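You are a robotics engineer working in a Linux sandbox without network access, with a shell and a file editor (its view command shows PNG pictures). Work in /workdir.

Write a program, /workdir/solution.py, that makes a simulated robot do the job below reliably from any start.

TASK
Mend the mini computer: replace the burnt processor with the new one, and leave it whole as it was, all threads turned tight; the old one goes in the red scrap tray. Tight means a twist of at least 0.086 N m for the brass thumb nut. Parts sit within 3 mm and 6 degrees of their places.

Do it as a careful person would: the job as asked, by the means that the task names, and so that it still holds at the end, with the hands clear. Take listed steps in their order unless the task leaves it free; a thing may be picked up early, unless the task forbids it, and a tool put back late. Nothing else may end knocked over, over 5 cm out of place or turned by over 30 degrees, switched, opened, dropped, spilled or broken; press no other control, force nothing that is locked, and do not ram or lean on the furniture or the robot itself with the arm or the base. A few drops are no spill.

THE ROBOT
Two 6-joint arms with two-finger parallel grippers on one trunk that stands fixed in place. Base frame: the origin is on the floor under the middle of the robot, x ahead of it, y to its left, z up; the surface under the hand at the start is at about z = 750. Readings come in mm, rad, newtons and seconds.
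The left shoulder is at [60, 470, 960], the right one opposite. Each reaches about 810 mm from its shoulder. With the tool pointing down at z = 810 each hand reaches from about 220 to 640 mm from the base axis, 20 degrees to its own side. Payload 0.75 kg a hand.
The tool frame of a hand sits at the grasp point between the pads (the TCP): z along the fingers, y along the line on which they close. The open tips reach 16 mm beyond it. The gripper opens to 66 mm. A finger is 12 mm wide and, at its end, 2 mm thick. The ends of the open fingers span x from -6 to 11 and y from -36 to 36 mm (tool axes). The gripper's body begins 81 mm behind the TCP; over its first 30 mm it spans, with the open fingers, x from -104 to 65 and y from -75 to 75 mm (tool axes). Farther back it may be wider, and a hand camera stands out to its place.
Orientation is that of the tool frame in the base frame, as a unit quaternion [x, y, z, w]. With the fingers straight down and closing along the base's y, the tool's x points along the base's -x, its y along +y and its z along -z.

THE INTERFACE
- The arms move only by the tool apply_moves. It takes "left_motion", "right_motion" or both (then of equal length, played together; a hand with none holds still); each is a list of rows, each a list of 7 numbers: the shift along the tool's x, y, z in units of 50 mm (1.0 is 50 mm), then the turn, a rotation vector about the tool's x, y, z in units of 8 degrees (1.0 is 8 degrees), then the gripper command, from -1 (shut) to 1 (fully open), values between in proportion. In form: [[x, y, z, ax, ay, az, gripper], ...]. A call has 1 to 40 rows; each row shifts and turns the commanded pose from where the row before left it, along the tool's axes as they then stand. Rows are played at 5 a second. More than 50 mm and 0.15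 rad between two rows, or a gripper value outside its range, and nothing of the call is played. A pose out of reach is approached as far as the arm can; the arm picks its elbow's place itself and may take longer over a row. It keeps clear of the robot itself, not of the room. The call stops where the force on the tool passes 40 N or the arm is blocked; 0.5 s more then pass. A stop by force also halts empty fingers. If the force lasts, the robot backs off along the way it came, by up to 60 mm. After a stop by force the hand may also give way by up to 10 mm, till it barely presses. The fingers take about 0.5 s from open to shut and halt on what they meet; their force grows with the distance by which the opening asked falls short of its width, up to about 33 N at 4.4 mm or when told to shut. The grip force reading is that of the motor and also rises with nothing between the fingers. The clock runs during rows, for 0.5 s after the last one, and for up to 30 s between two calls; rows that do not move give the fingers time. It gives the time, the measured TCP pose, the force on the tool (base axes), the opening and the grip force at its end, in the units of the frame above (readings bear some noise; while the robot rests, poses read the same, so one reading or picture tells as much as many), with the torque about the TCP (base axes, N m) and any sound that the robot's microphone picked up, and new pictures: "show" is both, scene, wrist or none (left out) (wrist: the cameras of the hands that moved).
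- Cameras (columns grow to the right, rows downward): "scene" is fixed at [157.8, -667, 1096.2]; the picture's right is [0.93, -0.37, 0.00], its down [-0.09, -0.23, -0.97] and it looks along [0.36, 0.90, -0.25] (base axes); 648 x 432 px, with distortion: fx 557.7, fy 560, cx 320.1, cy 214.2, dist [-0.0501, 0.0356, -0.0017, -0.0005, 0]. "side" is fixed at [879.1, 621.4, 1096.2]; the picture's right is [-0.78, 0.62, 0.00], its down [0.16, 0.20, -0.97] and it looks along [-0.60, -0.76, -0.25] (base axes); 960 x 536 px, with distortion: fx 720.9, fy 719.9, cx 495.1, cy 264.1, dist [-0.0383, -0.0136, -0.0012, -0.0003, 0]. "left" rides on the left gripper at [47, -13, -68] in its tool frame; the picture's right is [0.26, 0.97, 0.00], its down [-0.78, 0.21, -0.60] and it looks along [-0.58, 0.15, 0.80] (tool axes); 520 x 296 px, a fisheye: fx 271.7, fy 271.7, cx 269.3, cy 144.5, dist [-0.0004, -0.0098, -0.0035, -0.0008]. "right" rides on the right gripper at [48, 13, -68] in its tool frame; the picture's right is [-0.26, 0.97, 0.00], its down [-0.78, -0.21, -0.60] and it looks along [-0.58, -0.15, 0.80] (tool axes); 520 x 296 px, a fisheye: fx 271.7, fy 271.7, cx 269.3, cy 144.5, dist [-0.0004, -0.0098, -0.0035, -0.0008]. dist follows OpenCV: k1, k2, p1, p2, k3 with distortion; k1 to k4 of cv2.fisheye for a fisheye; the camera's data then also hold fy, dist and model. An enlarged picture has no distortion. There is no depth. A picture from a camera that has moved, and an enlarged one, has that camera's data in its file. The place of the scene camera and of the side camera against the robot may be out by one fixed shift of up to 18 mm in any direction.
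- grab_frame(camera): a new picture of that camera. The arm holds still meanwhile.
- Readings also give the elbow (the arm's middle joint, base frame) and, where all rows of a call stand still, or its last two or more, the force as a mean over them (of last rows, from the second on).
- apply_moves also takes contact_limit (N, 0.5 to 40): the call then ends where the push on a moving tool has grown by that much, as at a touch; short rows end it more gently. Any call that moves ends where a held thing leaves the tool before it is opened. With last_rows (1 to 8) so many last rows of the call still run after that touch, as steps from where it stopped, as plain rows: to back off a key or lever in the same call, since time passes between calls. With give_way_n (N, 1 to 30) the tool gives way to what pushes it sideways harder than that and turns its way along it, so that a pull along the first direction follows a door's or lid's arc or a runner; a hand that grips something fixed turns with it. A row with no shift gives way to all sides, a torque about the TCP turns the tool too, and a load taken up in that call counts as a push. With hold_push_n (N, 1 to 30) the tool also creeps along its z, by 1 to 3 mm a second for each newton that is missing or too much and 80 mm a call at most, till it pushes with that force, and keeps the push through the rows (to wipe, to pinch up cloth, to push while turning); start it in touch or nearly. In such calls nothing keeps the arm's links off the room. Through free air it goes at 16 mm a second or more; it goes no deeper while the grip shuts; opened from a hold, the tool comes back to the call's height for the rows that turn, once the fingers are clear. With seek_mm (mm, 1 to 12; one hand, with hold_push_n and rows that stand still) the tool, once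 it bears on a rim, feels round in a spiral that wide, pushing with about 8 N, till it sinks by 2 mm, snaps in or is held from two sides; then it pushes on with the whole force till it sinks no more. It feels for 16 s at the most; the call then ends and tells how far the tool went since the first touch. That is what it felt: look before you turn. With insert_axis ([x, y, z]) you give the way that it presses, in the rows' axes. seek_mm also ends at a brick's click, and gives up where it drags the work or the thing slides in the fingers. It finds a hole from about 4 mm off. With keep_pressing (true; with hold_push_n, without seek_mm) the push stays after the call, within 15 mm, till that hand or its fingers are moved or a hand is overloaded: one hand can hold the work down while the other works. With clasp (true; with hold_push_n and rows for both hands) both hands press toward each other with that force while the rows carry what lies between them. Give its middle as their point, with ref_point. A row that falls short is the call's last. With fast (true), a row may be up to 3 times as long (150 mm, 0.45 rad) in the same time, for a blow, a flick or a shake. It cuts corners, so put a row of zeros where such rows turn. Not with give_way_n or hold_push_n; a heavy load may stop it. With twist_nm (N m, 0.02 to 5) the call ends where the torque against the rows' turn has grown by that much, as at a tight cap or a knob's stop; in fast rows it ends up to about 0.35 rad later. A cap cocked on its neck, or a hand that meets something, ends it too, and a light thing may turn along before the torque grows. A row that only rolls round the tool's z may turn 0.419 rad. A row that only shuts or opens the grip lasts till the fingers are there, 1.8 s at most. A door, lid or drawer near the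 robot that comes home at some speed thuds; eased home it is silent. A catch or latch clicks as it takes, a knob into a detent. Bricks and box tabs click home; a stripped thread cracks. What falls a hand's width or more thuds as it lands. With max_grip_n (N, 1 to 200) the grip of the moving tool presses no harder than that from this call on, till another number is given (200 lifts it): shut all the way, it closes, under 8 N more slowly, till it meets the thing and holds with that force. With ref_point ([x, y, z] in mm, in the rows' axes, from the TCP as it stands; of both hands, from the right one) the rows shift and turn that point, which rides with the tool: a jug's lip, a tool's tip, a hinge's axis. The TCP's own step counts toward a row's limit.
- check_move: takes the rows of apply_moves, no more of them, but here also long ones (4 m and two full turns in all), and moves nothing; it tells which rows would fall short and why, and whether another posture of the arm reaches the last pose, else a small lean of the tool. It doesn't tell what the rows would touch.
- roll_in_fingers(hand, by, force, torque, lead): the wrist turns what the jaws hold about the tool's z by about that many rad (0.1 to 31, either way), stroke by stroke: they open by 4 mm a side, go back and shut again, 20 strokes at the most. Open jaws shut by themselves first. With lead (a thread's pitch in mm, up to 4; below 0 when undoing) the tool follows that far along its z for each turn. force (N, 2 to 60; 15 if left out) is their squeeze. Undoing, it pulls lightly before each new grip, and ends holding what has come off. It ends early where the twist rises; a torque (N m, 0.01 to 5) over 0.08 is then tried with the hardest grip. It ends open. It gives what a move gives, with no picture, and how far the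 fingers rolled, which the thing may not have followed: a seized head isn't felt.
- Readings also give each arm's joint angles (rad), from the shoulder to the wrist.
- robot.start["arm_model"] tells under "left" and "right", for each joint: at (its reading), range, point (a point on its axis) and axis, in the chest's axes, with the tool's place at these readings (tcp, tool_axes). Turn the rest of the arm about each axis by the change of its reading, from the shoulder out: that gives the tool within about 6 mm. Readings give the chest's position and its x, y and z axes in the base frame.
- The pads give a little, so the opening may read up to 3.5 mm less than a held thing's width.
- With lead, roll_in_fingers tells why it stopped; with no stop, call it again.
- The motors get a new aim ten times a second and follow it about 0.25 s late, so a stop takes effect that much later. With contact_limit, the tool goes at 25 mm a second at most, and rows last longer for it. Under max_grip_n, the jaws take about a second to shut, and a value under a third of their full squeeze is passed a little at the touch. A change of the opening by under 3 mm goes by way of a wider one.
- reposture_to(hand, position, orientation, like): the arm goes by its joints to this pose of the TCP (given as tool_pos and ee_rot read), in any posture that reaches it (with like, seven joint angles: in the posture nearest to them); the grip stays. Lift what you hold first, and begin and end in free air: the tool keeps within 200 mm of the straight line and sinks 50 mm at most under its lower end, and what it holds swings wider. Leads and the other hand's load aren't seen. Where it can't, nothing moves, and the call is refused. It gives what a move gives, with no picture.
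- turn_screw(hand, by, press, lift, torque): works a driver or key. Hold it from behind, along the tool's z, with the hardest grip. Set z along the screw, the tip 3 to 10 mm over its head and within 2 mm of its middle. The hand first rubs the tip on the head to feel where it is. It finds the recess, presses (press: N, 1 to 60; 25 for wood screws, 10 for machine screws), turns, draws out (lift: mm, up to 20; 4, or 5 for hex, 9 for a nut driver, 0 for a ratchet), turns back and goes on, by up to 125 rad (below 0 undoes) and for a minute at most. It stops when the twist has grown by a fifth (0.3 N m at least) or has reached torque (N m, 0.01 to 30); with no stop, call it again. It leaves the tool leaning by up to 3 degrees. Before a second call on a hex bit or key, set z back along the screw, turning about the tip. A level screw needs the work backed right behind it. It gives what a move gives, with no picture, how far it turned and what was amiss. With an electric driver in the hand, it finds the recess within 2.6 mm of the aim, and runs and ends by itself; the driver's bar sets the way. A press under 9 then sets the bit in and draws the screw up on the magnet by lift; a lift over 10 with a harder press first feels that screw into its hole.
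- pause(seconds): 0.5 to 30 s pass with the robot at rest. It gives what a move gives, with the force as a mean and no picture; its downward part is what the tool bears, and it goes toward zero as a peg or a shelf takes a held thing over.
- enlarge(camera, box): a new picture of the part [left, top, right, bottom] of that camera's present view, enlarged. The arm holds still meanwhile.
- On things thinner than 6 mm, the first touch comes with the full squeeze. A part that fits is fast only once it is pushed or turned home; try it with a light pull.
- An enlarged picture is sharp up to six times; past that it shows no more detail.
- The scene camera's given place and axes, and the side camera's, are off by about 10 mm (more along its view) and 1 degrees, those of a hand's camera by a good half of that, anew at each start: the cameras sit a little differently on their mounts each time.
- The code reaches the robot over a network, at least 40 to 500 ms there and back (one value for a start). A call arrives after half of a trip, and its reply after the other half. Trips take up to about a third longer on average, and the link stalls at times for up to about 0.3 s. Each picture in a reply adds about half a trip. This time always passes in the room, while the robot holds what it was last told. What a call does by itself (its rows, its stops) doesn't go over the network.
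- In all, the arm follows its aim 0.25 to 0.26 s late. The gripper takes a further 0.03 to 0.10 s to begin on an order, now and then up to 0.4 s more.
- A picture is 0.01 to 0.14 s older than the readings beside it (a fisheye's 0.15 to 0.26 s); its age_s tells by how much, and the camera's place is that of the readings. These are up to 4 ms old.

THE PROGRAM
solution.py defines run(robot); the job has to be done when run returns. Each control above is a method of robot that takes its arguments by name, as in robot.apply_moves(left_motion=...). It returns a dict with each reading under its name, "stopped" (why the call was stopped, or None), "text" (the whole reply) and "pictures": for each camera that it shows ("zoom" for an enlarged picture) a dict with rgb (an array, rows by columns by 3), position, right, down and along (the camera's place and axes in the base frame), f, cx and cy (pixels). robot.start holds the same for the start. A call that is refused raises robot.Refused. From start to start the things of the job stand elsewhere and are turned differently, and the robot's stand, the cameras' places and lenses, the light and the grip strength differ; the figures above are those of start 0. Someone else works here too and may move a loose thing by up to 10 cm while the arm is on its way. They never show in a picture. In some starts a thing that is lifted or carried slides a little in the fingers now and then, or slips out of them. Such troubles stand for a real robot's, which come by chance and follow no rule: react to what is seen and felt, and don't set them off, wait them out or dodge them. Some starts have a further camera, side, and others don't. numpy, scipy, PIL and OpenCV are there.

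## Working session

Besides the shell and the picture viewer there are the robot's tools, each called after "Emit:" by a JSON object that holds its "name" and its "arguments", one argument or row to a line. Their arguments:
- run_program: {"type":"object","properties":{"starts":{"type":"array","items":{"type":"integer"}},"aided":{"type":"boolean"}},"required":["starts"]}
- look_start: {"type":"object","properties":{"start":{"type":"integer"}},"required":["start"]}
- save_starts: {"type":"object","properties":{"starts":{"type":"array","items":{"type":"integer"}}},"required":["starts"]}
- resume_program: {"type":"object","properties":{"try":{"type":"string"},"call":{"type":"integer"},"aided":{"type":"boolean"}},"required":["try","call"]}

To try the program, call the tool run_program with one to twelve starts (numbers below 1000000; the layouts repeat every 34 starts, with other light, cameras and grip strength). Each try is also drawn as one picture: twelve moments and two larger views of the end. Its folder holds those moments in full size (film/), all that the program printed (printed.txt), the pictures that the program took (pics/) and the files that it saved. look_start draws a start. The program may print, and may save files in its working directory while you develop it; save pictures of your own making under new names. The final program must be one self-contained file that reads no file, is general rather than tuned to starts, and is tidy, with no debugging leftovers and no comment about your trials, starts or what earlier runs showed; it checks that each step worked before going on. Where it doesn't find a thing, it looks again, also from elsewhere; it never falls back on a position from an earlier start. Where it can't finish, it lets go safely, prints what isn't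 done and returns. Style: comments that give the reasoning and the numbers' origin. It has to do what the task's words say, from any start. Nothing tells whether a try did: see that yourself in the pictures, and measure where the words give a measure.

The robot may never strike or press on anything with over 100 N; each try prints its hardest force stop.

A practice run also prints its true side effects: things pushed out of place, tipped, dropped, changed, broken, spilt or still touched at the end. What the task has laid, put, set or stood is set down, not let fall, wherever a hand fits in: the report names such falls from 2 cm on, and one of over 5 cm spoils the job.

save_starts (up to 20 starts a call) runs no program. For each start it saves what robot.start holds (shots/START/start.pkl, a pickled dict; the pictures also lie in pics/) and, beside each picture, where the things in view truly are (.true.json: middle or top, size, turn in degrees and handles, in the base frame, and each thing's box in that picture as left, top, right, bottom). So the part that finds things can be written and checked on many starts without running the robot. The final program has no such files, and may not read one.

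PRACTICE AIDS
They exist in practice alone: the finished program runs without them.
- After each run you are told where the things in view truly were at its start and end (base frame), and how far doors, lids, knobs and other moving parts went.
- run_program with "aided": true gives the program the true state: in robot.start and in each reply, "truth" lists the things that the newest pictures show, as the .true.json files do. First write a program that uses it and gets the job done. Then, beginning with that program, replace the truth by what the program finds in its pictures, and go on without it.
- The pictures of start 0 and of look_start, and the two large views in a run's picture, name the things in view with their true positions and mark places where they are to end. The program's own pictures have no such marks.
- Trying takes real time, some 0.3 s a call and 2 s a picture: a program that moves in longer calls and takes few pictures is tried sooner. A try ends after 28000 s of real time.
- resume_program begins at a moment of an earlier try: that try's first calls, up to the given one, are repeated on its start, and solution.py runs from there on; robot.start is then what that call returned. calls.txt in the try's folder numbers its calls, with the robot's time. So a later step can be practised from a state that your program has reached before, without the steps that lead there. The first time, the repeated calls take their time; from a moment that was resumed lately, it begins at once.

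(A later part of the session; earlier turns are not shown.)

```bash
cd /workdir; cat src/i_job.py; cat dev/x.py dev/drops.py
```

```text
# ----------------------------------------------------------------------------
# The job
# ----------------------------------------------------------------------------

class Repair(Handling):
    """Each step goes by where the things are, so it can be begun again after a mishap."""

    def __init__(self, robot):
        super().__init__(robot)
        self.arm = self.left    # the one at work; the other keeps out of its way
        self.ready = set()      # the arms whose errors have been measured
        self.corner = None      # the corner of the socket that the yellow triangle belongs in

    def mending(self):
        parts = [self.bracket, *self.nuts, self.bar, self.sink]
        steps = [("find the computer and the new processor", self.get_ready), ("bring the computer within reach", self.bring_near)]
        steps += [(f"take out {part.name}", self.take_out, part) for part in parts]
        steps += [("note how the processor lies", self.note_corner, self.old), (f"take out {self.old.name}", self.take_out, self.old)]
        steps += [(f"put in {part.name}", self.put_in, part) for part in (self.new, self.sink, self.bar, *self.nuts)]
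        steps += [(f"tighten {nut.name}", self.tighten, nut) for nut in self.nuts[::-1]]
        return steps + [(f"put in {self.bracket.name}", self.put_in, self.bracket)]

    def tidying(self):
        return [("slide the computer back", self.slide_back), ("put the chip rest back", self.put_back, self.rest),
                (f"put {self.old.name} in the tray", self.scrap, self.old)]

    def get_ready(self):
        for arm in (self.right, self.left):
            self.learn_eye(arm)
        self.withdraw(self.right)
        self.find(self.left, self.computer, 3)
        self.calibrate(self.left, 3)
        self.survey(self.left)
        self.ready.add(self.left)
        self.computer.home, self.rest.home = self.computer.T, self.rest.T

    def switch_to(self, arm):
        """Clears the other arm out of the way, and measures this one's errors if that is still to do."""
        if arm is not self.arm:
            self.withdraw(self.arm)
            self.arm = arm
        if arm not in self.ready:
            self.calibrate(arm, 3, anchored=True)
            self.ready.add(arm)

    def spare_reach(self, T):
        return REACH - self.stud_reach(*place_of(T))[0]

    def bring_near(self):
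        """Slides the computer to where the left hand can turn both nuts. The chip rest may have to make way."""
        arm, start = self.left, self.computer.T
        for margin in (8, 4, 0, -4):
            if self.spare_reach(self.computer.T) > margin:
                break
            goal = self.work_place()
            if self.spare_reach(goal) < 20:
                better = self.work_place(but=[self.rest])
                if self.spare_reach(better) > self.spare_reach(goal) + 5:
                    goal = better
                    self.take(arm, self.rest)
                    self.set_down(arm, self.rest, lambda *both: self.parking(*both, better))
            self.slide(goal)
        if np.linalg.norm(self.computer.T[:2, 3] - start[:2, 3]) > 60:
            self.calibrate(arm, 0.7)        # the arm's errors change with its posture
        if self.spare_reach(self.computer.T) < -8:
            raise Trouble("the computer can't be brought within reach")

    def astray(self, thing, *place):
        """How far a thing is (or would be, at the place) from where it stood, 1 degree counting as 2 mm."""
        (x, y, yaw), (x0, y0, yaw0) = place or place_of(thing.T), place_of(thing.home)
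        return np.hypot(x - x0, y - y0) + 2 * np.abs(wrap(yaw - yaw0)) / DEG

    def slide_back(self):
        for near in (25, 30, 35, 45):
            if self.astray(self.computer) < near:
                return
            self.slide(self.slide_goal(lambda *place: 3 * self.astray(self.computer, *place)))
        raise Trouble("the computer isn't back in its place")

    def put_back(self, part):
        if self.astray(part) > 30:
            if part.carrier is not self.left:
                self.take(self.left, part)
            self.set_down(self.left, part, self.homing)

    def take_out(self, part):
        if part.round and self.sits(part):
            self.unscrew(self.arm, part)
        if not self.stands(part):
            self.park(self.arm, part)

    def read_corner(self, part):
        """Looks at a processor from straight above, where its yellow triangle shows whichever way it lies."""
        for distance, swing in ((150, 0), (170, 0.6), (170, -0.6)):
            self.gaze(self.arm, part.middle, distance, swing, 10 * DEG)
            view = self.view(self.arm)
            if part.carrier is self.computer:
                self.spot(view, self.computer)
            if self.spot(view, part):
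                corner = self.marked_corner(view, part)
                if corner is not None:
                    return corner
        raise Trouble(f"the mark on {part.name} isn't seen")

    def note_corner(self, part):
        self.corner = self.read_corner(part)

    def align_axes(self, part):
        """Turns the new processor's frame so that its seat is the one with the triangle where the old one's was."""
        part.local = part.local @ flat(0, 0, 0, (self.read_corner(part) - self.corner) * np.pi / 2)

    def put_in(self, part):
        arm = self.arm
        if part is self.new and (self.stands(part) or part.carrier is self.computer and tilt_of(part.T) < 4 * DEG):
            self.align_axes(part)
        if not self.sits(part) or part is self.bracket and not part.fast:
            if self.usual_grip(arm, part) is None:
                self.park(arm, part)
                if part is self.new:
                    self.align_axes(part)
            self.take(arm, part)
            self.insert(arm, part)
            if part.round:
                part.put(part.T, self.computer)
                arm.grip(part.opening)
            else:
                self.let_go(arm, part, self.computer)
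            if part is self.new:
                self.align_axes(part)
        elif part.round:
            self.around_nut(arm, part)
        if part.round:
            alone = not all(map(self.sits, self.nuts))
            self.screw_down(arm, part, 1 if alone else 2)
            part.fast = not alone
            if alone:
                self.ease_off(arm, part)
            self.leave_nut(arm, part)
        if not self.sits(part):
            raise Trouble(f"{part.name} doesn't sit in its place")

    def tighten(self, nut):
        if not nut.fast:
            self.put_in(nut)

    def in_tray(self, part):
        return part.carrier is None and np.all(np.abs(apply(inv(self.tray.T), part.middle) - (0, 0, 6)) < (32, 25, 7))

    def scrap(self, part):
        """Puts the burnt processor in the tray. Where no arm reaches both, it changes hands by way of the bench."""
        if not self.tray.known:
            self.switch_to(self.right)
            self.find(self.right, self.tray)
        if self.in_tray(part):
            return
        arm, other = sorted((self.left, self.right), key=lambda arm: max(arm.distance(self.tray.middle), REACH + 30))
        if part.carrier is other or (part.carrier is None and not self.can_take(arm, part)):
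            self.switch_to(other)
            if part.carrier is not other:
                self.take(other, part)
            self.set_down(other, part, self.hand_over)
        self.switch_to(arm)
        if part.carrier is not arm:
            self.take(arm, part)
        self.gaze(arm, self.tray.middle, 200)
        self.check(arm, part, self.tray)
        place = flat(*self.tray.T[:2, 3], self.bench.height + TRAY_FLOOR, arm.bearing(self.tray.middle) - heading(inv(self.footing(part))))
        self.travel(arm, raised(self.holding(arm, part, place), 32))
        self.check(arm, part, self.tray)
        self.lower(arm, part, pose(self.tray.T[:3, 3] - place[:3, 3] + (0, 0, TRAY_FLOOR)) @ place)
        if not self.in_tray(part):
            raise Trouble(f"{part.name} isn't in the tray")

    def can_take(self, arm, part):
        with contextlib.suppress(Trouble):
            if self.usual_grip(arm, part) is None:
                self.any_grip(arm, part)
            return arm.distance(part.middle) < REACH + 95
        return False

    def free_fingers(self, arm):
        """Opens the fingers a little and draws them back, unless they still hold their load."""
        load = self.load(arm)
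        arm.run([arm.row()])
        if load and not (arm.opening == 0 and load.fits(arm.gap, abs(load.local[1, 2]) > 0.7)):
            load.put(load.T)
            load.doubt = 60
        if self.load(arm) is None:
            if arm.opening == 0:
                arm.grip(arm.gap + 8)
            with contextlib.suppress(Trouble):
                arm.move(backed(arm.T, 20), speed=50)

    def recover(self, part=None):
        """After a mishap: finds out anew where the computer and the part are."""
        arm = self.arm
        self.free_fingers(arm)
        if arm not in self.ready:
            return
        if self.load(arm):
            # It may have slid in the fingers, and it mustn't catch on anything when it is carried off.
            with contextlib.suppress(Trouble):
                arm.move(raised(arm.T, 20), speed=30, touching=True)
            self.see(arm, self.load(arm))
            self.set_down(arm, self.load(arm), self.parking)
        before = self.computer.T
        self.refind(arm, self.computer)
        if self.astray(self.computer, *place_of(before)) < 30 and np.linalg.norm((self.computer.T - before)[:2, 3]) > 25:
            self.computer.home = self.computer.T        # where someone else has put it, it may stay
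        if self.new.carrier is self.rest and part in (None, self.new):
            self.refind(arm, self.rest)
        if part:
            self.refind(arm, part)
        if part is self.old and self.bracket.fast:
            if self.tray.known:
                self.refind(arm, self.tray)
        elif part:
            self.bring_near()

    def attempt(self, step, *parts, tries=10):
        """Tells whether the step was done. A ValueError is what numpy makes of a view that shows nothing to fit."""
        for done in range(tries):
            try:
                if done:
                    self.recover(*parts)
                step(*parts)
                return True
            except (Trouble, ValueError, self.robot.Refused) as trouble:
                print(f"Setback: {trouble}.")
                if isinstance(trouble, Lost):
                    break
        return False

    def stand_clear(self):
        """Sets down what the hand may still hold, and takes the hand away."""
        self.free_fingers(self.arm)
        if self.load(self.arm):
            self.set_down(self.arm, self.load(self.arm), self.parking)
        self.withdraw(self.arm)


def run(robot):
    job = Repair(robot)
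    left = job.mending()
    while left and job.attempt(*left[0][1:]):
        del left[0]
    left = left + job.tidying() if left else [step for step in job.tidying() if not job.attempt(*step[1:])]
    job.attempt(job.stand_clear, tries=3)
    print("Not done: " + "; ".join(name for name, *_ in left) + "." if left else "The computer is mended.")
"""dev harness: logging wrappers round the real program"""
from v import *
import v as _v, os, json, time, functools, traceback
LOG=open('log.txt','a') if os.path.basename(os.path.dirname(os.getcwd()))=='runs' else sys.stdout
depth=[0]
def log(*a): print(' '*depth[0]+' '.join(str(x) for x in a),file=LOG,flush=True)
class Rec:
    def __init__(s,robot): s.robot=robot; s.start=robot.start; s.n=0; s.t=0; s.Refused=robot.Refused; s.truth=robot.start.get('truth'); s.pics=0
    last={}
    def watch(s):
        for t in s.truth:
            if 'centre' not in t or 'yaw' not in t or 'nut' in t['name']: continue
            c=np.array(t['centre']); o=s.last.get(t['name']); s.last[t['name']]=c
            if o is not None and np.linalg.norm(c-o)>25: log('TRUE',t['name'],o,'->',c,t['yaw'],t['tilt'])
    def __getattr__(s,name):
        f=getattr(s.robot,name)
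        def call(**k):
            r=f(**k); s.n+=1; s.t=r.get('time_s',s.t); s.pics+=name in('enlarge','grab_frame')
            if r.get('truth'): s.truth=r['truth']; s.watch()
            extra=[l[:200] for l in r['text'].split('\n') if not l.startswith(('time_s','left_','right_','stops so far','chest','left joints','right joints'))]
            if extra and name not in('enlarge','grab_frame'): log('##',s.n,name,{a:b for a,b in k.items() if 'motion' not in a},extra)
            return r
        return call
def tr(robot,*names): return [(t['name'][:9],t['centre'],t['yaw'],t['tilt']) for t in robot.truth or [] if 'yaw' in t and 'centre' in t and any(n in t['name'] for n in names)]
def brief(a):
    if isinstance(a,Thing): return a.name[4:] if a.name[0]=='t' else 'nut%d'%(a.seat[0,3]>0)
    if isinstance(a,Arm): return a.side[0].upper()
    if isinstance(a,np.ndarray) and a.shape==(4,4): return '%s@%.0f'%(a[:3,3].round(1),(yaw_of(a) if a[2,2]>0 else heading(a))/DEG)
    if isinstance(a,(View,Fit)): return type(a).__name__
    if isinstance(a,float): return '%.2f'%a
    if isinstance(a,(tuple,list)): return '('+','.join(brief(x) for x in a)+')'
    if callable(a): return getattr(a,'__name__','f')
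    return str(a)
def six(g): return '%s %s'%(g[:3].round(1),(g[3:]/DEG).round(1))
def wrapm(cls,name,make):
    for c in cls.__mro__:
        if name in c.__dict__: setattr(c,name,functools.wraps(c.__dict__[name])(make(c.__dict__[name]))); return
def traced(f):
    def g(s,*a,**k):
        log('>',s.robot.n,'t%.0f'%s.robot.t,f.__name__,*map(brief,a),*['%s=%s'%(x,brief(y)) for x,y in k.items()]); depth[0]+=1
        try: r=f(s,*a,**k)
        except Trouble as e: log('TROUBLE',e); raise
        finally: depth[0]-=1
        if r is not None: log('<',f.__name__,brief(r))
        return r
    return g
PEND=[None]; SAVE=dict(views=True,pickles=True)
def flush():
    if PEND[0]:
        n,v,items=PEND[0]; PEND[0]=None
        im=draw(v.picture,[(sh,inv(v.camera)@T) for sh,T in items],[(a,inv(v.camera)@b) for a,b,_ in v.hiders])
        cv2.putText(im,str(n),(3,15),0,.5,(0,255,255)); cv2.imwrite('%03d_v.jpg'%n,im[...,::-1],[cv2.IMWRITE_JPEG_QUALITY,88])
def state_of(J): 
    c=copy.copy(J); c.robot=None; return c
def dump(J,f,extra):
    r=J.robot; J.robot=J.left.robot=J.right.robot=None
    keep=[(a,a.reply,a.lens.maps) for a in(J.left,J.right)]
    for a,_,_ in keep: a.reply={k:x for k,x in a.reply.items() if k not in('pictures','truth','arm_model')}; a.lens.maps={}
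    try: pickle.dump((r.n,J,extra),open(f,'wb'))
    finally:
        J.robot=J.left.robot=J.right.robot=r
        for a,x,m in keep: a.reply=x
def viewing(f):
    def g(s,arm,*a,**k):
        flush(); v=f(s,arm,*a,**k); PEND[0]=(s.robot.n,v,[]); s.robot.seen=v
        if SAVE['pickles']:
            p=v.picture; pickle.dump(dict(jpg=cv2.imencode('.png',p.rgb)[1],lens={k:getattr(p,k) for k in('f','centre','model','dist','cast')},camera=v.camera,tool=arm.T,gap=arm.gap,side=arm.side,q=arm.q,
              things=[(t.local,s.things.index(t.carrier) if isinstance(t.carrier,Thing) else t.carrier and t.carrier.side) for t in s.things],truth=s.robot.truth,bench=s.bench.height),open('%03d_v.pkl'%s.robot.n,'wb'))
        return v
    return g
def fitting(f):
    def g(s,view,thing,T,shift,angle,but=()):
        t=time.process_time(); r=f(s,view,thing,T,shift,angle,but); more=''
        if isinstance(thing.carrier,Arm): more='hand '+six(gap_between(inv(pointing_down((0,0,0))),inv(thing.carrier.T)@r.T))
        if isinstance(thing,Part) and s.computer.known and np.linalg.norm((inv(s.computer.T@thing.seat)@r.T)[:3,3])<40:
            D=inv(s.computer.T@thing.seat)@r.T; more+=' SEAT %s tilt %.1f yaw %.1f'%(D[:3,3].round(1),tilt_of(D)/DEG,0 if thing.round else yaw_of(D)/DEG)
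        if thing is s.computer: more='at '+brief(r.T)
        log(s.robot.n,'fit',brief(thing),'%.2f/%d'%(r.score,r.count),'' if r.good else 'BAD',six(gap_between(T,r.T)),more,'%.1fs'%(time.process_time()-t))
        if PEND[0] and PEND[0][1].picture is view.picture: PEND[0][2].append((s.whole(thing,but),r.T))
        return r
    return g
def moving(f):
    def g(a,*goals,**k):
        try: return f(a,*goals,**k)
        finally:
            r=a.reply; e=a.T[:3,3]-goals[-1][:3,3]
            log(a.robot.n,'move',brief(goals[-1]),'err',e.round(1),(turn_of(a.T[:3,:3]@goals[-1][:3,:3].T)/DEG).round(1),'F',r[a.side+'_force'],*(['gap',a.gap] if a.opening==0 else []))
    return g
def gripping(f):
    def g(a,o):
        z=a.T[:3,3]; f(a,o); log(a.robot.n,'grip',o,'->',a.gap,a.reply[a.side+'_grasp_force'],'moved',(a.T[:3,3]-z).round(1))
    return g
def rolling(f):
    def g(a,*x,**k):
        r=f(a,*x,**k); log(a.robot.n,'roll',*map(brief,x),k,'-> %.3f'%a.rolled,a.reply[a.side+'_torque'],'gap',a.gap); return r
    return g
def calibrating(f):
    def g(s,arm,*a,**k):
        try: return f(s,arm,*a,**k)
        finally: log('offsets',arm.offsets/DEG,brief(s.computer.T))
    return g
def searching(f):
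    def g(*a,**k):
        t=time.process_time(); r=f(*a,**k); log('search',[(brief(T),round(x,2)) for T,x in r],'%.1fs'%(time.process_time()-t)); return r
    return g
def locating(f):
    def g(views,shape,*a,**k):
        r=f(views,shape,*a,**k)
        if 'finger' in shape.tags: log('fingers %.2f'%r.score,six(gap_between(np.eye(4),r.T)))
        return r
    return g
def keeping(f):
    def g(s,*a,**k):
        dump(s,'job_%03d.pkl'%s.robot.n,None); return f(s,*a,**k)
    return g
def instrument():
    top=_v.__dict__.get('Repair',Looking)
    wrapm(top,'view',viewing); wrapm(top,'overview',viewing); wrapm(top,'fit',fitting); wrapm(top,'calibrate',calibrating)
    wrapm(Arm,'move',moving); wrapm(Arm,'grip',gripping); wrapm(Arm,'roll',rolling)
    _v.search=searching(_v.search); _v.locate=locating(_v.locate)
    for n in 'learn_eye calibrate hunt find survey withdraw take set_down let_go insert unscrew screw_down park seek examine any_grip slide scrap recover attempt parking work_place hand_over marked_corner refind homing'.split(): wrapm(top,n,traced)
    wrapm(top,'attempt',keeping); _v.print=lambda *a:log('PRINT',*a)
def job(robot,f):
    robot.n,s,_=pickle.load(open(f,'rb')); s.robot=s.left.robot=s.right.robot=robot
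    for a in(s.left,s.right): a.take(robot.start)
    return s
def reload(f,J=None):
    """a saved view, with the beliefs at its time"""
    d=pickle.load(open(f,'rb')); L=d['lens']
    p=Picture(dict(rgb=cv2.imdecode(d['jpg'],1),f=L['f'][0],fy=L['f'][1],cx=L['centre'][0],cy=L['centre'][1],model=L['model'],dist=L['dist'],right=[1,0,0],down=[0,1,0],along=[0,0,1],position=[0,0,0]),L['cast'])
    class Rb: start=pickle.load(open('/workdir/shots/0/start.pkl','rb')); n=0; t=0
    J=J or _v.__dict__.get('Repair',Looking)(Rb); J.bench.height=d['bench']
    class A(Arm):
        def __init__(s): s.side=d['side']
        T=d['tool']
    hand=A()
    for t,(local,c) in zip(J.things,d['things']): t.local=local; t.carrier=J.things[c] if isinstance(c,int) else c and hand
    return J,View(p,d['camera'],[(fingers(d['gap']),d['tool'],1.0)]),d
def bench_map(J,scale=2):
    b=J.bench; im=np.repeat((b.wood*200).astype(np.uint8)[...,None],3,2); im[b.from_edge(np.stack([b.x,b.y],-1))<0,2]=255
    for t in J.standing(): im[b.under(t,0),:2]=(255,0)
    return cv2.resize(im[::-1,::-1],None,fx=scale,fy=scale,interpolation=cv2.INTER_NEAREST)
def loud(f):
    def g(*a,**k):
        try: return f(*a,**k)
        except Trouble: raise
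        except Exception: log(traceback.format_exc()); raise
    g.__name__=f.__name__
    return g
def drive(robot,first=0,last=99,pkl=None,before=None):
    instrument(); robot=Rec(robot); J=job(robot,pkl) if pkl else Repair(robot); t0=time.time(); robot.t=robot.start['time_s']
    Repair.recover=loud(Repair.recover); k=name=None
    try:
        if before: before(J)
        for k,(name,step,*a) in list(enumerate(J.mending()+J.tidying()))[first:last]:
            log('=== step',k,name,'call',robot.n,'t',robot.t)
            if not J.attempt(loud(step),*a): print('FAILED',k,name); break
            if k==0: cv2.imwrite('map.png',bench_map(J)[...,::-1])
        else:
            if last==99: J.attempt(J.stand_clear,tries=3)
            dump(J,'job_%03d.pkl'%robot.n,None); print('done')
    except Exception: print('step',k,name,traceback.format_exc().split('\n')[-2]); log(traceback.format_exc())
    flush(); print('sim',robot.t,'pics',robot.pics,'real %.0f cpu %.0f'%(time.time()-t0,time.process_time()),'MB',__import__('resource').getrusage(0).ru_maxrss//1024)
    return J
"""dev: induced drops, and a truth-seeded seek that saves labelled views"""
from x import *
import v as V
NAMES={'the fan bracket':'fan bracket','a thumb nut':'nut','the clamp bar':'clamp bar','the heat sink':'heat sink','the burnt processor':'burnt','the new processor':'new','the chip rest':'chip rest'}
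def true_of(J,part):
    R=J.robot; c=[t for t in R.truth if t['name']=='opened mini computer']
    if c: J.tc=c[0]
    ts=[t for t in R.truth if NAMES[part.name] in t['name'] and 'centre' in t and 'tilt' in t]
    yaw=J.tc['yaw']*DEG; yaw+=np.pi*round(wrap(yaw_of(J.computer.T)-yaw)/np.pi)
    M=level(J.computer.T)@inv(flat(*J.tc['centre'][:2],750,yaw))
    if part.round:
        o=[n for n in J.nuts if n is not part][0]; ts=[t for t in ts if np.linalg.norm(apply(M,t['centre'])-o.middle)>10]
    return (ts[0],M) if ts else (None,M)
def watch_seek():
    """logs the truth beside what the real seek finds, and saves its views"""
    seek,sv,cand,exam=Repair.seek,Repair.steady_views,Repair.candidates,Repair.examine; rec=[]; seen=[]
    def view(f):
        def g(s,arm,*a,**k):
            v=f(s,arm,*a,**k); v.picture.n=s.robot.n
            if seen and s.robot.truth and getattr(s,'tc',None):
                t,M=true_of(s,seen[0])
                if t: seen[1:]=[(t,M)]
            return v
        return g
    Repair.view=view(Repair.view)
    def sv2(s,arm,point,distance,angles):
        V=sv(s,arm,point,distance,angles); rec.append(dict(ns=[v.picture.n for v in V],cams=[v.camera for v in V],point=point,wide=distance==250)); return V
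    def cand2(s,views,part,place):
        t=time.process_time(); r=cand(s,views,part,place); log('CANDS',[(brief(inv(s.computer.T)@f.T),int(tilt_of(f.T)/DEG),round(f.score,2)) for f in r[:4]],'%.1fs'%(time.process_time()-t)); return r
    def seek2(s,arm,part):
        rec.clear(); seen[:]=[part]; last=part.T; T=None; n=s.robot.n
        try: seek(s,arm,part); T=part.T; PEND[0][2].append((part.shape,T))
        finally:
            t,M=seen[1] if len(seen)>1 else (None,None); seen.clear()
            e=t and T is not None and (part.middle-apply(M,t['centre']),tilt_of(T)/DEG-t['tilt'])
            bad=e and (np.linalg.norm(e[0])>5 or abs(e[1])>12 and not(part is s.bar and t['tilt']>100))
            log('SEEK',brief(part),'rounds',len(rec),'LOST' if T is None else 'WRONG' if bad else 'ok','true',t and (apply(inv(s.computer.T)@M,t['centre']).round(),t['tilt']),'err',e and (e[0].round(1),round(e[1])))
            pickle.dump(dict(part=s.things.index(part),rounds=list(rec),T=T,last=last,truth=(t,M),computer=s.computer.T),open('seek_%03d.pkl'%n,'wb'))
    Repair.seek,Repair.steady_views,Repair.candidates=seek2,sv2,cand2
class Dropper:
    """opens the fingers in a random row of a carry"""
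    def __init__(s,J,seed):
        s.J=J; s.rng=np.random.default_rng(seed); s.left=0; s.rate=1/7; s.near=120; run=Arm.run
        def hooked(arm,rows,**k):
            load=J.load(arm)
            if not(load and s.left>0 and arm.opening==0 and len(rows)>2 and load is not J.rest and 'twist_nm' not in k and not s.busy()): return run(arm,rows,**k)
            T=arm.T
            for i,r in enumerate(rows[:-1]):
                T=nudge(T,np.r_[np.array(r[:3])*50,np.array(r[3:6])*8*DEG]); P=T@load.local; d=np.linalg.norm(P[:2,3]-J.computer.T[:2,3])
                off=np.linalg.norm(P[:2,3]-J.seat_of(load)[:2,3]); high=P[2,3]-J.seat_of(load)[2,3]
                w=(0.25*(high>load.catch-3) if off<6 else 2.0 if d<s.near else 0.6*load.round)*(P[2,3]>J.bench.height+15)
                if s.rng.random()<s.rate*w:
                    g=2*min(arm.gap+7,66)/66-1; rows=rows[:i]+[x[:6]+[g] for x in rows[i:i+3]]+[[0]*6+[g]]
                    run(arm,rows[:40]); arm.run=lambda *a,**k:run(arm,*a,**k); arm.lose_aim()
                    try: arm.run([arm.row()])
                    finally: del arm.run
                    s.left-=1; log('DROP',load.name,'at',(inv(J.computer.T)@P)[:3,3].round(),'gap',arm.gap); return 'dropped on purpose'
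            return run(arm,rows,**k)
        Arm.run=hooked
    def busy(s): return any(f.name in('comes_off',) for f in traceback.extract_stack())
def campaign(robot,plan,minutes=45,truth=True):
    t0=time.time(); J=drive(robot,0,2); watch_seek(); D=Dropper(J,int(abs(robot.start['left_tool_pos'][0])*10)); out=[]
    c=[t for t in J.robot.truth or [] if t['name']=='opened mini computer']
    J.tc=c[0] if c else None
    try:
        for step,part,n in plan(J):
            if time.time()-t0>minutes*60: break
            log('=== step',step.__name__,brief(part),'call',J.robot.n,'t',J.robot.t); D.left=n
            ok=J.attempt(loud(step),part); out.append('%s:%s%d%s'%(step.__name__[:3],brief(part)[:6],n-D.left,'' if ok else 'FAILED'))
            if not ok: break
    except Exception: print(traceback.format_exc().split('\n')[-2]); log(traceback.format_exc())
    flush(); print(*out,'sim',J.robot.t,'MB',__import__('resource').getrusage(0).ru_maxrss//1024)
```

```bash
cd /workdir/runs; grep -nE "DROP|SEEK|PRINT|=== step" 032_start146/log.txt | cut -c1-220 | tail -40
```

```text
165:=== step put_in fan bracket call 90 t 127.6
182:  DROP the fan bracket at [-10.   5.  75.] gap 56.3
185: PRINT Setback: the left arm was stopped: dropped on purpose.
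251:=== step take_out fan bracket call 148 t 193.5
263:   DROP the fan bracket at [ 3.  7. 81.] gap 0.0
267: PRINT Setback: the left arm was stopped: dropped on purpose.
292:   SEEK fan bracket rounds 2 ok true (array([-0.,  0., 64.]), 0) err (array([-0.2, -0.1, -0. ]), 0)
320:=== step take_out nut0 call 190 t 257.5
403:   DROP a thumb nut at [-52.  -6.  69.] gap 0.1
407: PRINT Setback: the left arm was stopped: dropped on purpose.
432:   SEEK nut0 rounds 2 ok true (array([-45.,   0.,  63.]), 0) err (array([-0.1,  0.7,  0.2]), 1)
451: PRINT Setback: the left arm was stopped: stopped in row 7 (left hand): the held thing left the tool; the commanded pose is now the measured one.
497:=== step take_out nut1 call 318 t 451.4
582:   DROP a thumb nut at [ 9. 33. 64.] gap 0.1
586: PRINT Setback: the left arm was stopped: dropped on purpose.
611:   SEEK nut1 rounds 2 ok true (array([21., 50., 28.]), 180) err (array([ 0.1, -0.8, -0.7]), -2)
636: PRINT Setback: the fingers didn't get down beside a thumb nut.
708:=== step take_out clamp bar call 467 t 667.0
721:   DROP the clamp bar at [ 3.  6. 68.] gap 0.0
725: PRINT Setback: the left arm was stopped: dropped on purpose.
750:   SEEK clamp bar rounds 2 ok true (array([ 0., -1., 50.]), 0) err (array([0.2, 0.1, 0.9]), 1)
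776:=== step take_out heat sink call 509 t 729.1
793:   DROP the heat sink at [-22.   6.  79.] gap 0.0
797: PRINT Setback: the left arm was stopped: dropped on purpose.
822:   SEEK heat sink rounds 2 ok true (array([-0., -0., 36.]), 0) err (array([0.4, 0. , 0.1]), 0)
850:=== step note_corner burnt processor call 554 t 795.4
858:=== step take_out burnt processor call 556 t 798.4
879:   DROP the burnt processor at [-53.  17.  76.] gap 0.1
883: PRINT Setback: the left arm was stopped: dropped on purpose.
908:   SEEK burnt processor rounds 2 ok true (array([-6.,  7., 25.]), 4) err (array([-0. ,  0. , -0.2]), 1)
933: PRINT Setback: the left arm was stopped: stopped in row 11 (left hand): the held thing left the tool; the commanded pose is now the measured one.
958:   SEEK burnt processor rounds 2 ok true (array([-201.,   31.,   11.]), 28) err (array([-0.4,  3.3,  3. ]), -1)
982: PRINT Setback: the left arm was stopped: stopped in row 3 (left hand): the force on the tool passed its limit at 50 N (the readings are from after the stop); the commanded pose is now the measured one.
996: PRINT Setback: the left arm was stopped: stopped in row 3 (left hand): the force on the tool passed its limit at 42 N (the readings are from after the stop); the commanded pose is now the measured one.
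1010: PRINT Setback: the left arm was stopped: stopped in row 3 (left hand): the force on the tool passed its limit at 47 N (the readings are from after the stop); the commanded pose is now the measured one.
1024: PRINT Setback: the left arm was stopped: stopped in row 3 (left hand): the force on the tool passed its limit at 46 N (the readings are from after the stop); the commanded pose is now the measured one.
1038: PRINT Setback: the left arm was stopped: stopped in row 4 (left hand): the force on the tool passed its limit at 42 N (the readings are from after the stop); the commanded pose is now the measured one.
1052: PRINT Setback: the left arm was stopped: stopped in row 4 (left hand): the force on the tool passed its limit at 43 N (the readings are from after the stop); the commanded pose is now the measured one.
1066: PRINT Setback: the left arm was stopped: stopped in row 3 (left hand): the force on the tool passed its limit at 45 N (the readings are from after the stop); the commanded pose is now the measured one.
1080: PRINT Setback: the left arm was stopped: stopped in row 4 (left hand): the force on the tool passed its limit at 48 N (the readings are from after the stop); the commanded pose is now the measured one.
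```

```bash
cd /workdir/runs; for s in 140 143 144; do echo "== $s"; grep -nE "DROP|SEEK|PRINT|=== step" 032_start$s/log.txt | cut -c1-220 | tail -16; done
```

```text
== 140
808:   DROP the burnt processor at [ 7.  6. 43.] gap 0.1
812: PRINT Setback: the left arm was stopped: dropped on purpose.
837:   SEEK burnt processor rounds 2 ok true (array([-0., -0., 23.]), 0) err (array([0.3, 0. , 0.4]), 0)
863:=== step put_in new processor call 546 t 916.4
881:  DROP the new processor at [-107.  -27.   82.] gap 0.0
884: PRINT Setback: the left arm was stopped: dropped on purpose.
934:   SEEK new processor rounds 5 WRONG true (array([-127.,  -19.,    2.]), 180) err (array([ 105.1, -127.3,   35.1]), -67)
945: PRINT Setback: the new processor isn't seen where it should be.
966: PRINT Setback: the new processor isn't seen where it should be.
987: PRINT Setback: the new processor isn't seen where it should be.
1008: PRINT Setback: the new processor isn't seen where it should be.
1032: PRINT Setback: the left arm was stopped: stopped in row 4 (left hand): the force on the tool passed its limit at 40 N (the readings are from after the stop); the commanded pose is now the measured one.
1082: PRINT Setback: the fingers didn't close on the new processor.
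1113: PRINT Setback: the fingers didn't close on the new processor.
1144: PRINT Setback: the fingers didn't close on the new processor.
1179: PRINT Setback: the fingers didn't close on the new processor.
== 143
850:   DROP the burnt processor at [ 6.  8. 42.] gap 0.0
854: PRINT Setback: the left arm was stopped: dropped on purpose.
879:   SEEK burnt processor rounds 2 ok true (array([-0., -0., 23.]), 0) err (array([ 0. , -0.2,  0.3]), 0)
906:=== step put_in new processor call 595 t 955.2
927:  DROP the new processor at [-119.    4.   67.] gap 0.0
930: PRINT Setback: the left arm was stopped: dropped on purpose.
988:   SEEK new processor rounds 6 WRONG true (array([-128.,   25.,    2.]), 180) err (array([  12.2, -104.3,   13.3]), -86)
1000: PRINT Setback: the left arm can't reach [494. 129. 798.].
1039: PRINT Setback: the fingers didn't close on the new processor.
1080: PRINT Setback: the fingers didn't get down beside the new processor.
1132: PRINT Setback: the fingers didn't close on the new processor.
1176: PRINT Setback: the fingers didn't get down beside the new processor.
1218: PRINT Setback: the fingers didn't get down beside the new processor.
1239: PRINT Setback: the new processor isn't seen where it should be.
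1271: PRINT Setback: the fingers didn't close on the new processor.
1304: PRINT Setback: the new processor isn't seen where it should be.
== 144
847: PRINT Setback: the left arm was stopped: dropped on purpose.
872:   SEEK burnt processor rounds 2 ok true (array([ 0., -0., 23.]), 0) err (array([-0.2,  0.3,  0.3]), 1)
901:=== step put_in new processor call 595 t 939.5
920:  DROP the new processor at [-49.   1.  71.] gap 0.2
923: PRINT Setback: the left arm was stopped: dropped on purpose.
956:   SEEK new processor rounds 3 WRONG true (array([-143.,  -24.,    5.]), 173) err (array([  72.7, -168.9,   34.2]), -58)
988: PRINT Setback: the fingers didn't close on the new processor.
1015: PRINT Setback: the new processor isn't seen where it should be.
1048: PRINT Setback: the fingers didn't close on the new processor.
1088: PRINT Setback: the fingers didn't close on the new processor.
1125: PRINT Setback: the fingers didn't close on the new processor.
1168: PRINT Setback: the fingers didn't close on the new processor.
1214: PRINT Setback: the fingers didn't get down beside the new processor.
1254: PRINT Setback: the left arm was stopped: stopped in row 4 (left hand): the held thing left the tool; the commanded pose is now the measured one.
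1304:   SEEK new processor rounds 5 WRONG true (array([-145.,  -29.,    5.]), 173) err (array([  78.1, -172.8,   31.6]), -60)
1327: PRINT Setback: the left arm was stopped: out of reach.
```

```bash
cd /workdir/runs; sed -n 909,1000p 032_start146/log.txt | cut -c1-200
```

```text
 > 588 t845 park L burnt processor
  > 588 t845 take L burnt processor
   > 588 t845 any_grip L burnt processor
   < any_grip ([ 2.6 -0.  17.6]@-0,47.40)
   589 move [309.4  15.5 829.2]@-104 err [ 1.4  1.7 -2.4] [ 0.3 -0.5 -0.3] F [0.1, -0.3, 4.2]
   590 fit computer 0.93/699  [-1.3  0.   0.1] [-0.1  0.3 -0.1] at [307.3  13.6 739.4]@-100 0.4s
   590 fit burnt processor 0.86/248  [ 0.1 -0.1 -0.1] [ 2.   0.2 -0.7]  SEAT [-6.1  7.1  1.5] tilt 2.0 yaw -4.0 0.0s
   591 move [313.6  15.8 797.5]@-104 err [ 2.1 -1.6  1.3] [-0.4 -0.5  0.1] F [-6.3, 11.7, 2.3]
   592 move [313.6  15.8 797.5]@-104 err [ 0.5  0.3 -0.8] [ 0.2 -0.   0.1] F [1.3, -2.1, 3.7]
   593 fit computer 0.92/603  [-0.1 -0.2  0.1] [-0.1  0.3  0.1] at [307.   13.7 739.5]@-100 0.5s
   593 fit burnt processor 0.81/248  [-0.1 -0.   0.3] [2.5 0.6 0.2]  SEAT [-6.2  7.1  1.8] tilt 2.6 yaw -3.9 0.1s
   594 move [313.7  15.9 779.5]@-104 err [1.5 0.5 0.1] [0.2 0.3 0. ] F [-0.1, -0.1, 4.2]
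   595 grip 0 -> 36.2 30.6 moved [-0.1 -1.3 -0.2]
   TRUE burnt processor [330.  33. 775.] -> [330.  35. 821.] -102.0 5
   596 move [313.2  15.5 824.4]@-104 err [ 1.2 -0.2  0.3] [-0.1  0.1 -0.3] F [2.7, -5.0, -6.8] gap 36.2
   597 fit burnt processor 0.72/210  [0.6 0.1 0.8] [ 1.1 -1.4  0.5] hand [ -2.6   0.1 -16.3] [ 1.1 -0.6  0.5] 0.1s
  > 597 t860 set_down L burnt processor parking
   > 597 t860 parking L burnt processor
   < parking [344.  364.  739.7]@-20
   TRUE burnt processor [330.  35. 821.] -> [380. 225. 761.] -19.0 28
   ## 598 apply_moves {} ['stopped in row 11 (left hand): the held thing left the tool; the commanded pose is now the measured one']
   598 move [346.7 363.2 781.9]@-20 err [  33.8 -140.1   21.1] [ -1.   -1.8 -33.9] F [-7.7, 4.8, 1.9] gap 0.0
   TROUBLE the left arm was stopped: stopped in row 11 (left hand): the held thing left the tool; the commanded pose is now the measured one
  TROUBLE the left arm was stopped: stopped in row 11 (left hand): the held thing left the tool; the commanded pose is now the measured one
 PRINT Setback: the left arm was stopped: stopped in row 11 (left hand): the held thing left the tool; the commanded pose is now the measured one.
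 > 598 t863 recover burnt processor
  600 grip 8.0 -> 8.1 0.1 moved [-0.3  0.2 -0.7]
  601 move [381.  223.9 822.1]@-54 err [ 4.2  0.6 -5.4] [ 0.3  1.1 -0. ] F [-0.6, 0.6, -7.8]
  > 601 t866 refind L computer
   602 move [268.3  51.4 910.6]@-62 err [ 0.9  1.6 -7.4] [ 0.7  0.1 -0.1] F [-1.9, 2.9, 0.6]
   603 grip 66.0 -> 65.7 0.1 moved [ 0.1  0.  -0. ]
   604 fit computer 0.87/1416  [1.8 0.2 0.5] [-0.3  0.1 -0.1] at [306.9  11.9 740. ]@-100 0.3s
  > 604 t869 refind L burnt processor
   > 604 t869 seek L burnt processor
    605 move [386.3 305.3 896.8]@-107 err [ 0.3 -2.4  3.5] [-0.7 -0.6  0.2] F [11.3, -5.5, -0.9]
    606 fit computer 0.85/1397  [-2.9  3.3  0.4] [0.3 0.5 0.4] at [310.6  14.2 740.4]@-100 0.2s
    607 move [343.3 230.5 914.4]@-37 err [ 0.8 -0.2 -2.2] [ 0.2  0.2 -0.2] F [-9.0, 8.0, -2.0]
    608 fit computer 0.95/153  [-1.3  2.3  0.2] [-0.   0.3  0. ] at [309.4  12.8 740.2]@-100 0.2s
    609 move [323.2 167.7 896.8]@33 err [0.8 0.6 2.7] [-0.4 -0.4  0.3] F [7.7, -10.7, -1.1]
    610 fit computer 0.88/40  [-0.4  1.8  0.3] [ 0.  -0.5 -0.2] at [308.7  11.9 740.3]@-101 0.1s
    CANDS [('[-202.5   30.1   10.4]@-12', 31, 0.62), ('[-202.5   30.1   10.4]@-12', 31, 0.62), ('[-202.5   30.1   10.4]@-12', 31, 0.62), ('[-202.5   30.1   10.4]@-12', 31, 0.62)] 4.7s
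    > 610 t879 examine L burnt processor
     611 move [350.4 184.  824.1]@30 err [0.9 2.4 0.2] [0.1 0.1 0.6] F [1.7, -2.5, 4.1]
     612 fit computer 0.00/0 BAD [0. 0. 0.] [0. 0. 0.] at [306.9  11.9 740. ]@-100 0.0s
     613 move [347.2 218.3 825.7]@-40 err [ 1.6 -1.   1.6] [-0.2 -0.  -0.3] F [9.1, -7.9, -3.6]
     614 fit computer 0.99/11 BAD [-0. -0. -0.] [ 0.  -0.  -0.3] at [306.9  11.9 740. ]@-101 0.1s
     615 move [376.7 239.  824.1]@-110 err [-1.1  0.4 -1.6] [0.3 0.1 0. ] F [-9.6, 5.7, 1.0]
     616 fit computer 0.86/1367  [-3.3  2.4  0.5] [0.4 0.5 0.3] at [309.9  14.8 740.6]@-100 0.3s
    < examine True
   SEEK burnt processor rounds 2 ok true (array([-201.,   31.,   11.]), 28) err (array([-0.4,  3.3,  3. ]), -1)
 > 616 t892 park L burnt processor
  > 616 t892 take L burnt processor
   > 616 t892 any_grip L burnt processor
   < any_grip ([ 0.  -2.8 16. ]@-90,47.40)
   617 move [385.  231.1 812.3]@-111 err [-0.1 -0.6 -0.6] [-0.1  0.1 -0.3] F [-9.8, 4.4, 1.5]
   618 fit burnt processor 0.89/208  [ 1.3  1.7 -0.5] [-1.6 -1.7 -0.6]  0.1s
   619 move [379.9 220.1 782.1]@-111 err [0.5 0.1 0.5] [ 0.1 -0.1 -0.1] F [1.6, 0.8, 3.9]
   620 fit burnt processor 0.88/177  [-0.5  1.4  1.2] [ 0.4 -0.1 -0.2]  0.1s
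   621 move [376.9 213.9 766.3]@-111 err [-0.4  1.1 -0.5] [0.1 0.4 0.2] F [1.6, 1.1, 4.2]
   622 grip 0 -> 36.4 30.9 moved [ 0.3 -0.3 -0.3]
   623 move [376.7 214.8 777.6]@-111 err [-1.8 -0.7 -0.6] [ 0.1  0.4 -0.2] F [5.2, -2.2, -9.1] gap 36.4
   624 fit burnt processor 0.81/211  [0.1 0.1 0. ] [-0.5  0.4  0.1] hand [ -1.6   0.1 -15.3] [-0.5  0.6  0.1] 0.1s
  > 624 t904 set_down L burnt processor parking
   > 624 t904 parking L burnt processor
   < parking [344.  364.  739.7]@-20
   TRUE burnt processor [378. 225. 772.] -> [345. 379. 774.] 72.0 0
   625 move [345.3 363.3 781. ]@-20 err [ 1.9 -1.3  1.8] [-0.3 -0.2  0.4] F [8.4, -2.9, -7.3] gap 36.4
   626 fit burnt processor 0.76/210  [-0.2  0.   0.1] [ 0.4 -0.9 -0.2] hand [ -1.8   0.  -15.3] [ 0.4 -0.3 -0.2] 0.1s
   627 move [345.8 363.4 759.9]@-20 err [-1.9 -0.8  1.8] [-0.3  0.1  0.9] F [-10.7, 3.2, 18.8] gap 36.1
   ## 628 apply_moves {} ['stopped in row 3 (left hand): the force on the tool passed its limit at 50 N (the readings are from after the stop); the commanded pose is now the measured one']
   628 move [345.8 363.4 752.4]@-20 err [ 0.2 -2.   9.6] [-0.6 -0.   1.5] F [1.4, -1.2, 2.0] gap 36.1
   TROUBLE the left arm was stopped: stopped in row 3 (left hand): the force on the tool passed its limit at 50 N (the readings are from after the stop); the commanded pose is now the measured one
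  TROUBLE the left arm was stopped: stopped in row 3 (left hand): the force on the tool passed its limit at 50 N (the readings are from after the stop); the commanded pose is now the measured one
 PRINT Setback: the left arm was stopped: stopped in row 3 (left hand): the force on the tool passed its limit at 50 N (the readings are from after the stop); the commanded pose is now the measured on
 > 628 t910 recover burnt processor
  630 move [346.1 361.5 782. ]@-19 err [-0.   1.   0.5] [ 0.1 -0.3 -0.5] F [5.2, -2.8, -6.9] gap 36.3
  631 fit burnt processor 0.75/210  [-0.  0. -0.] [ 0.3 -0.1 -0.2] hand [ -1.8   0.  -15.3] [ 0.3 -0.4 -0.2] 0.1s
  > 631 t913 set_down L burnt processor parking
   > 631 t913 parking L burnt processor
   < parking [344.  364.  739.7]@-21
   632 move [345.8 363.4 780.9]@-20 err [-1.5  0.2 -1.2] [ 0.3 -0.  -1.2] F [-1.9, 1.1, 2.5] gap 36.3
   633 fit burnt processor 0.73/208  [-0.1  0.   0.1] [ 0.4  0.  -0.3] hand [ -1.9   0.  -15.2] [ 0.4 -0.4 -0.3] 0.1s
   634 move [345.9 363.4 759.8]@-20 err [-1.  -0.6  1.2] [ 0.  -0.   0.2] F [-5.6, 2.6, 10.7] gap 36.3
   ## 635 apply_moves {} ['stopped in row 3 (left hand): the force on the tool passed its limit at 42 N (the readings are from after the stop); the commanded pose is now the measured one']
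   635 move [345.9 363.4 752.3]@-20 err [-0.9 -0.1  8.7] [ 0.2 -0.1  0.9] F [-1.9, -0.2, 4.4] gap 36.6
   TROUBLE the left arm was stopped: stopped in row 3 (left hand): the force on the tool passed its limit at 42 N (the readings are from after the stop); the commanded pose is now the measured one
  TROUBLE the left arm was stopped: stopped in row 3 (left hand): the force on the tool passed its limit at 42 N (the readings are from after the stop); the commanded pose is now the measured one
 PRINT Setback: the left arm was stopped: stopped in row 3 (left hand): the force on the tool passed its limit at 42 N (the readings are from after the stop); the commanded pose is now the measured on
 > 635 t917 recover burnt processor
  637 move [344.8 362.6 781. ]@-20 err [1.7 0.  1.4] [-0.4 -0.6  0.3] F [2.8, -0.3, -7.9] gap 36.5
  638 fit burnt processor 0.75/210  [ 0.1  0.  -0.1] [ 0.3 -0.  -0.2] hand [ -1.8   0.  -15.3] [ 0.3 -0.4 -0.2] 0.1s
  > 638 t919 set_down L burnt processor parking
```

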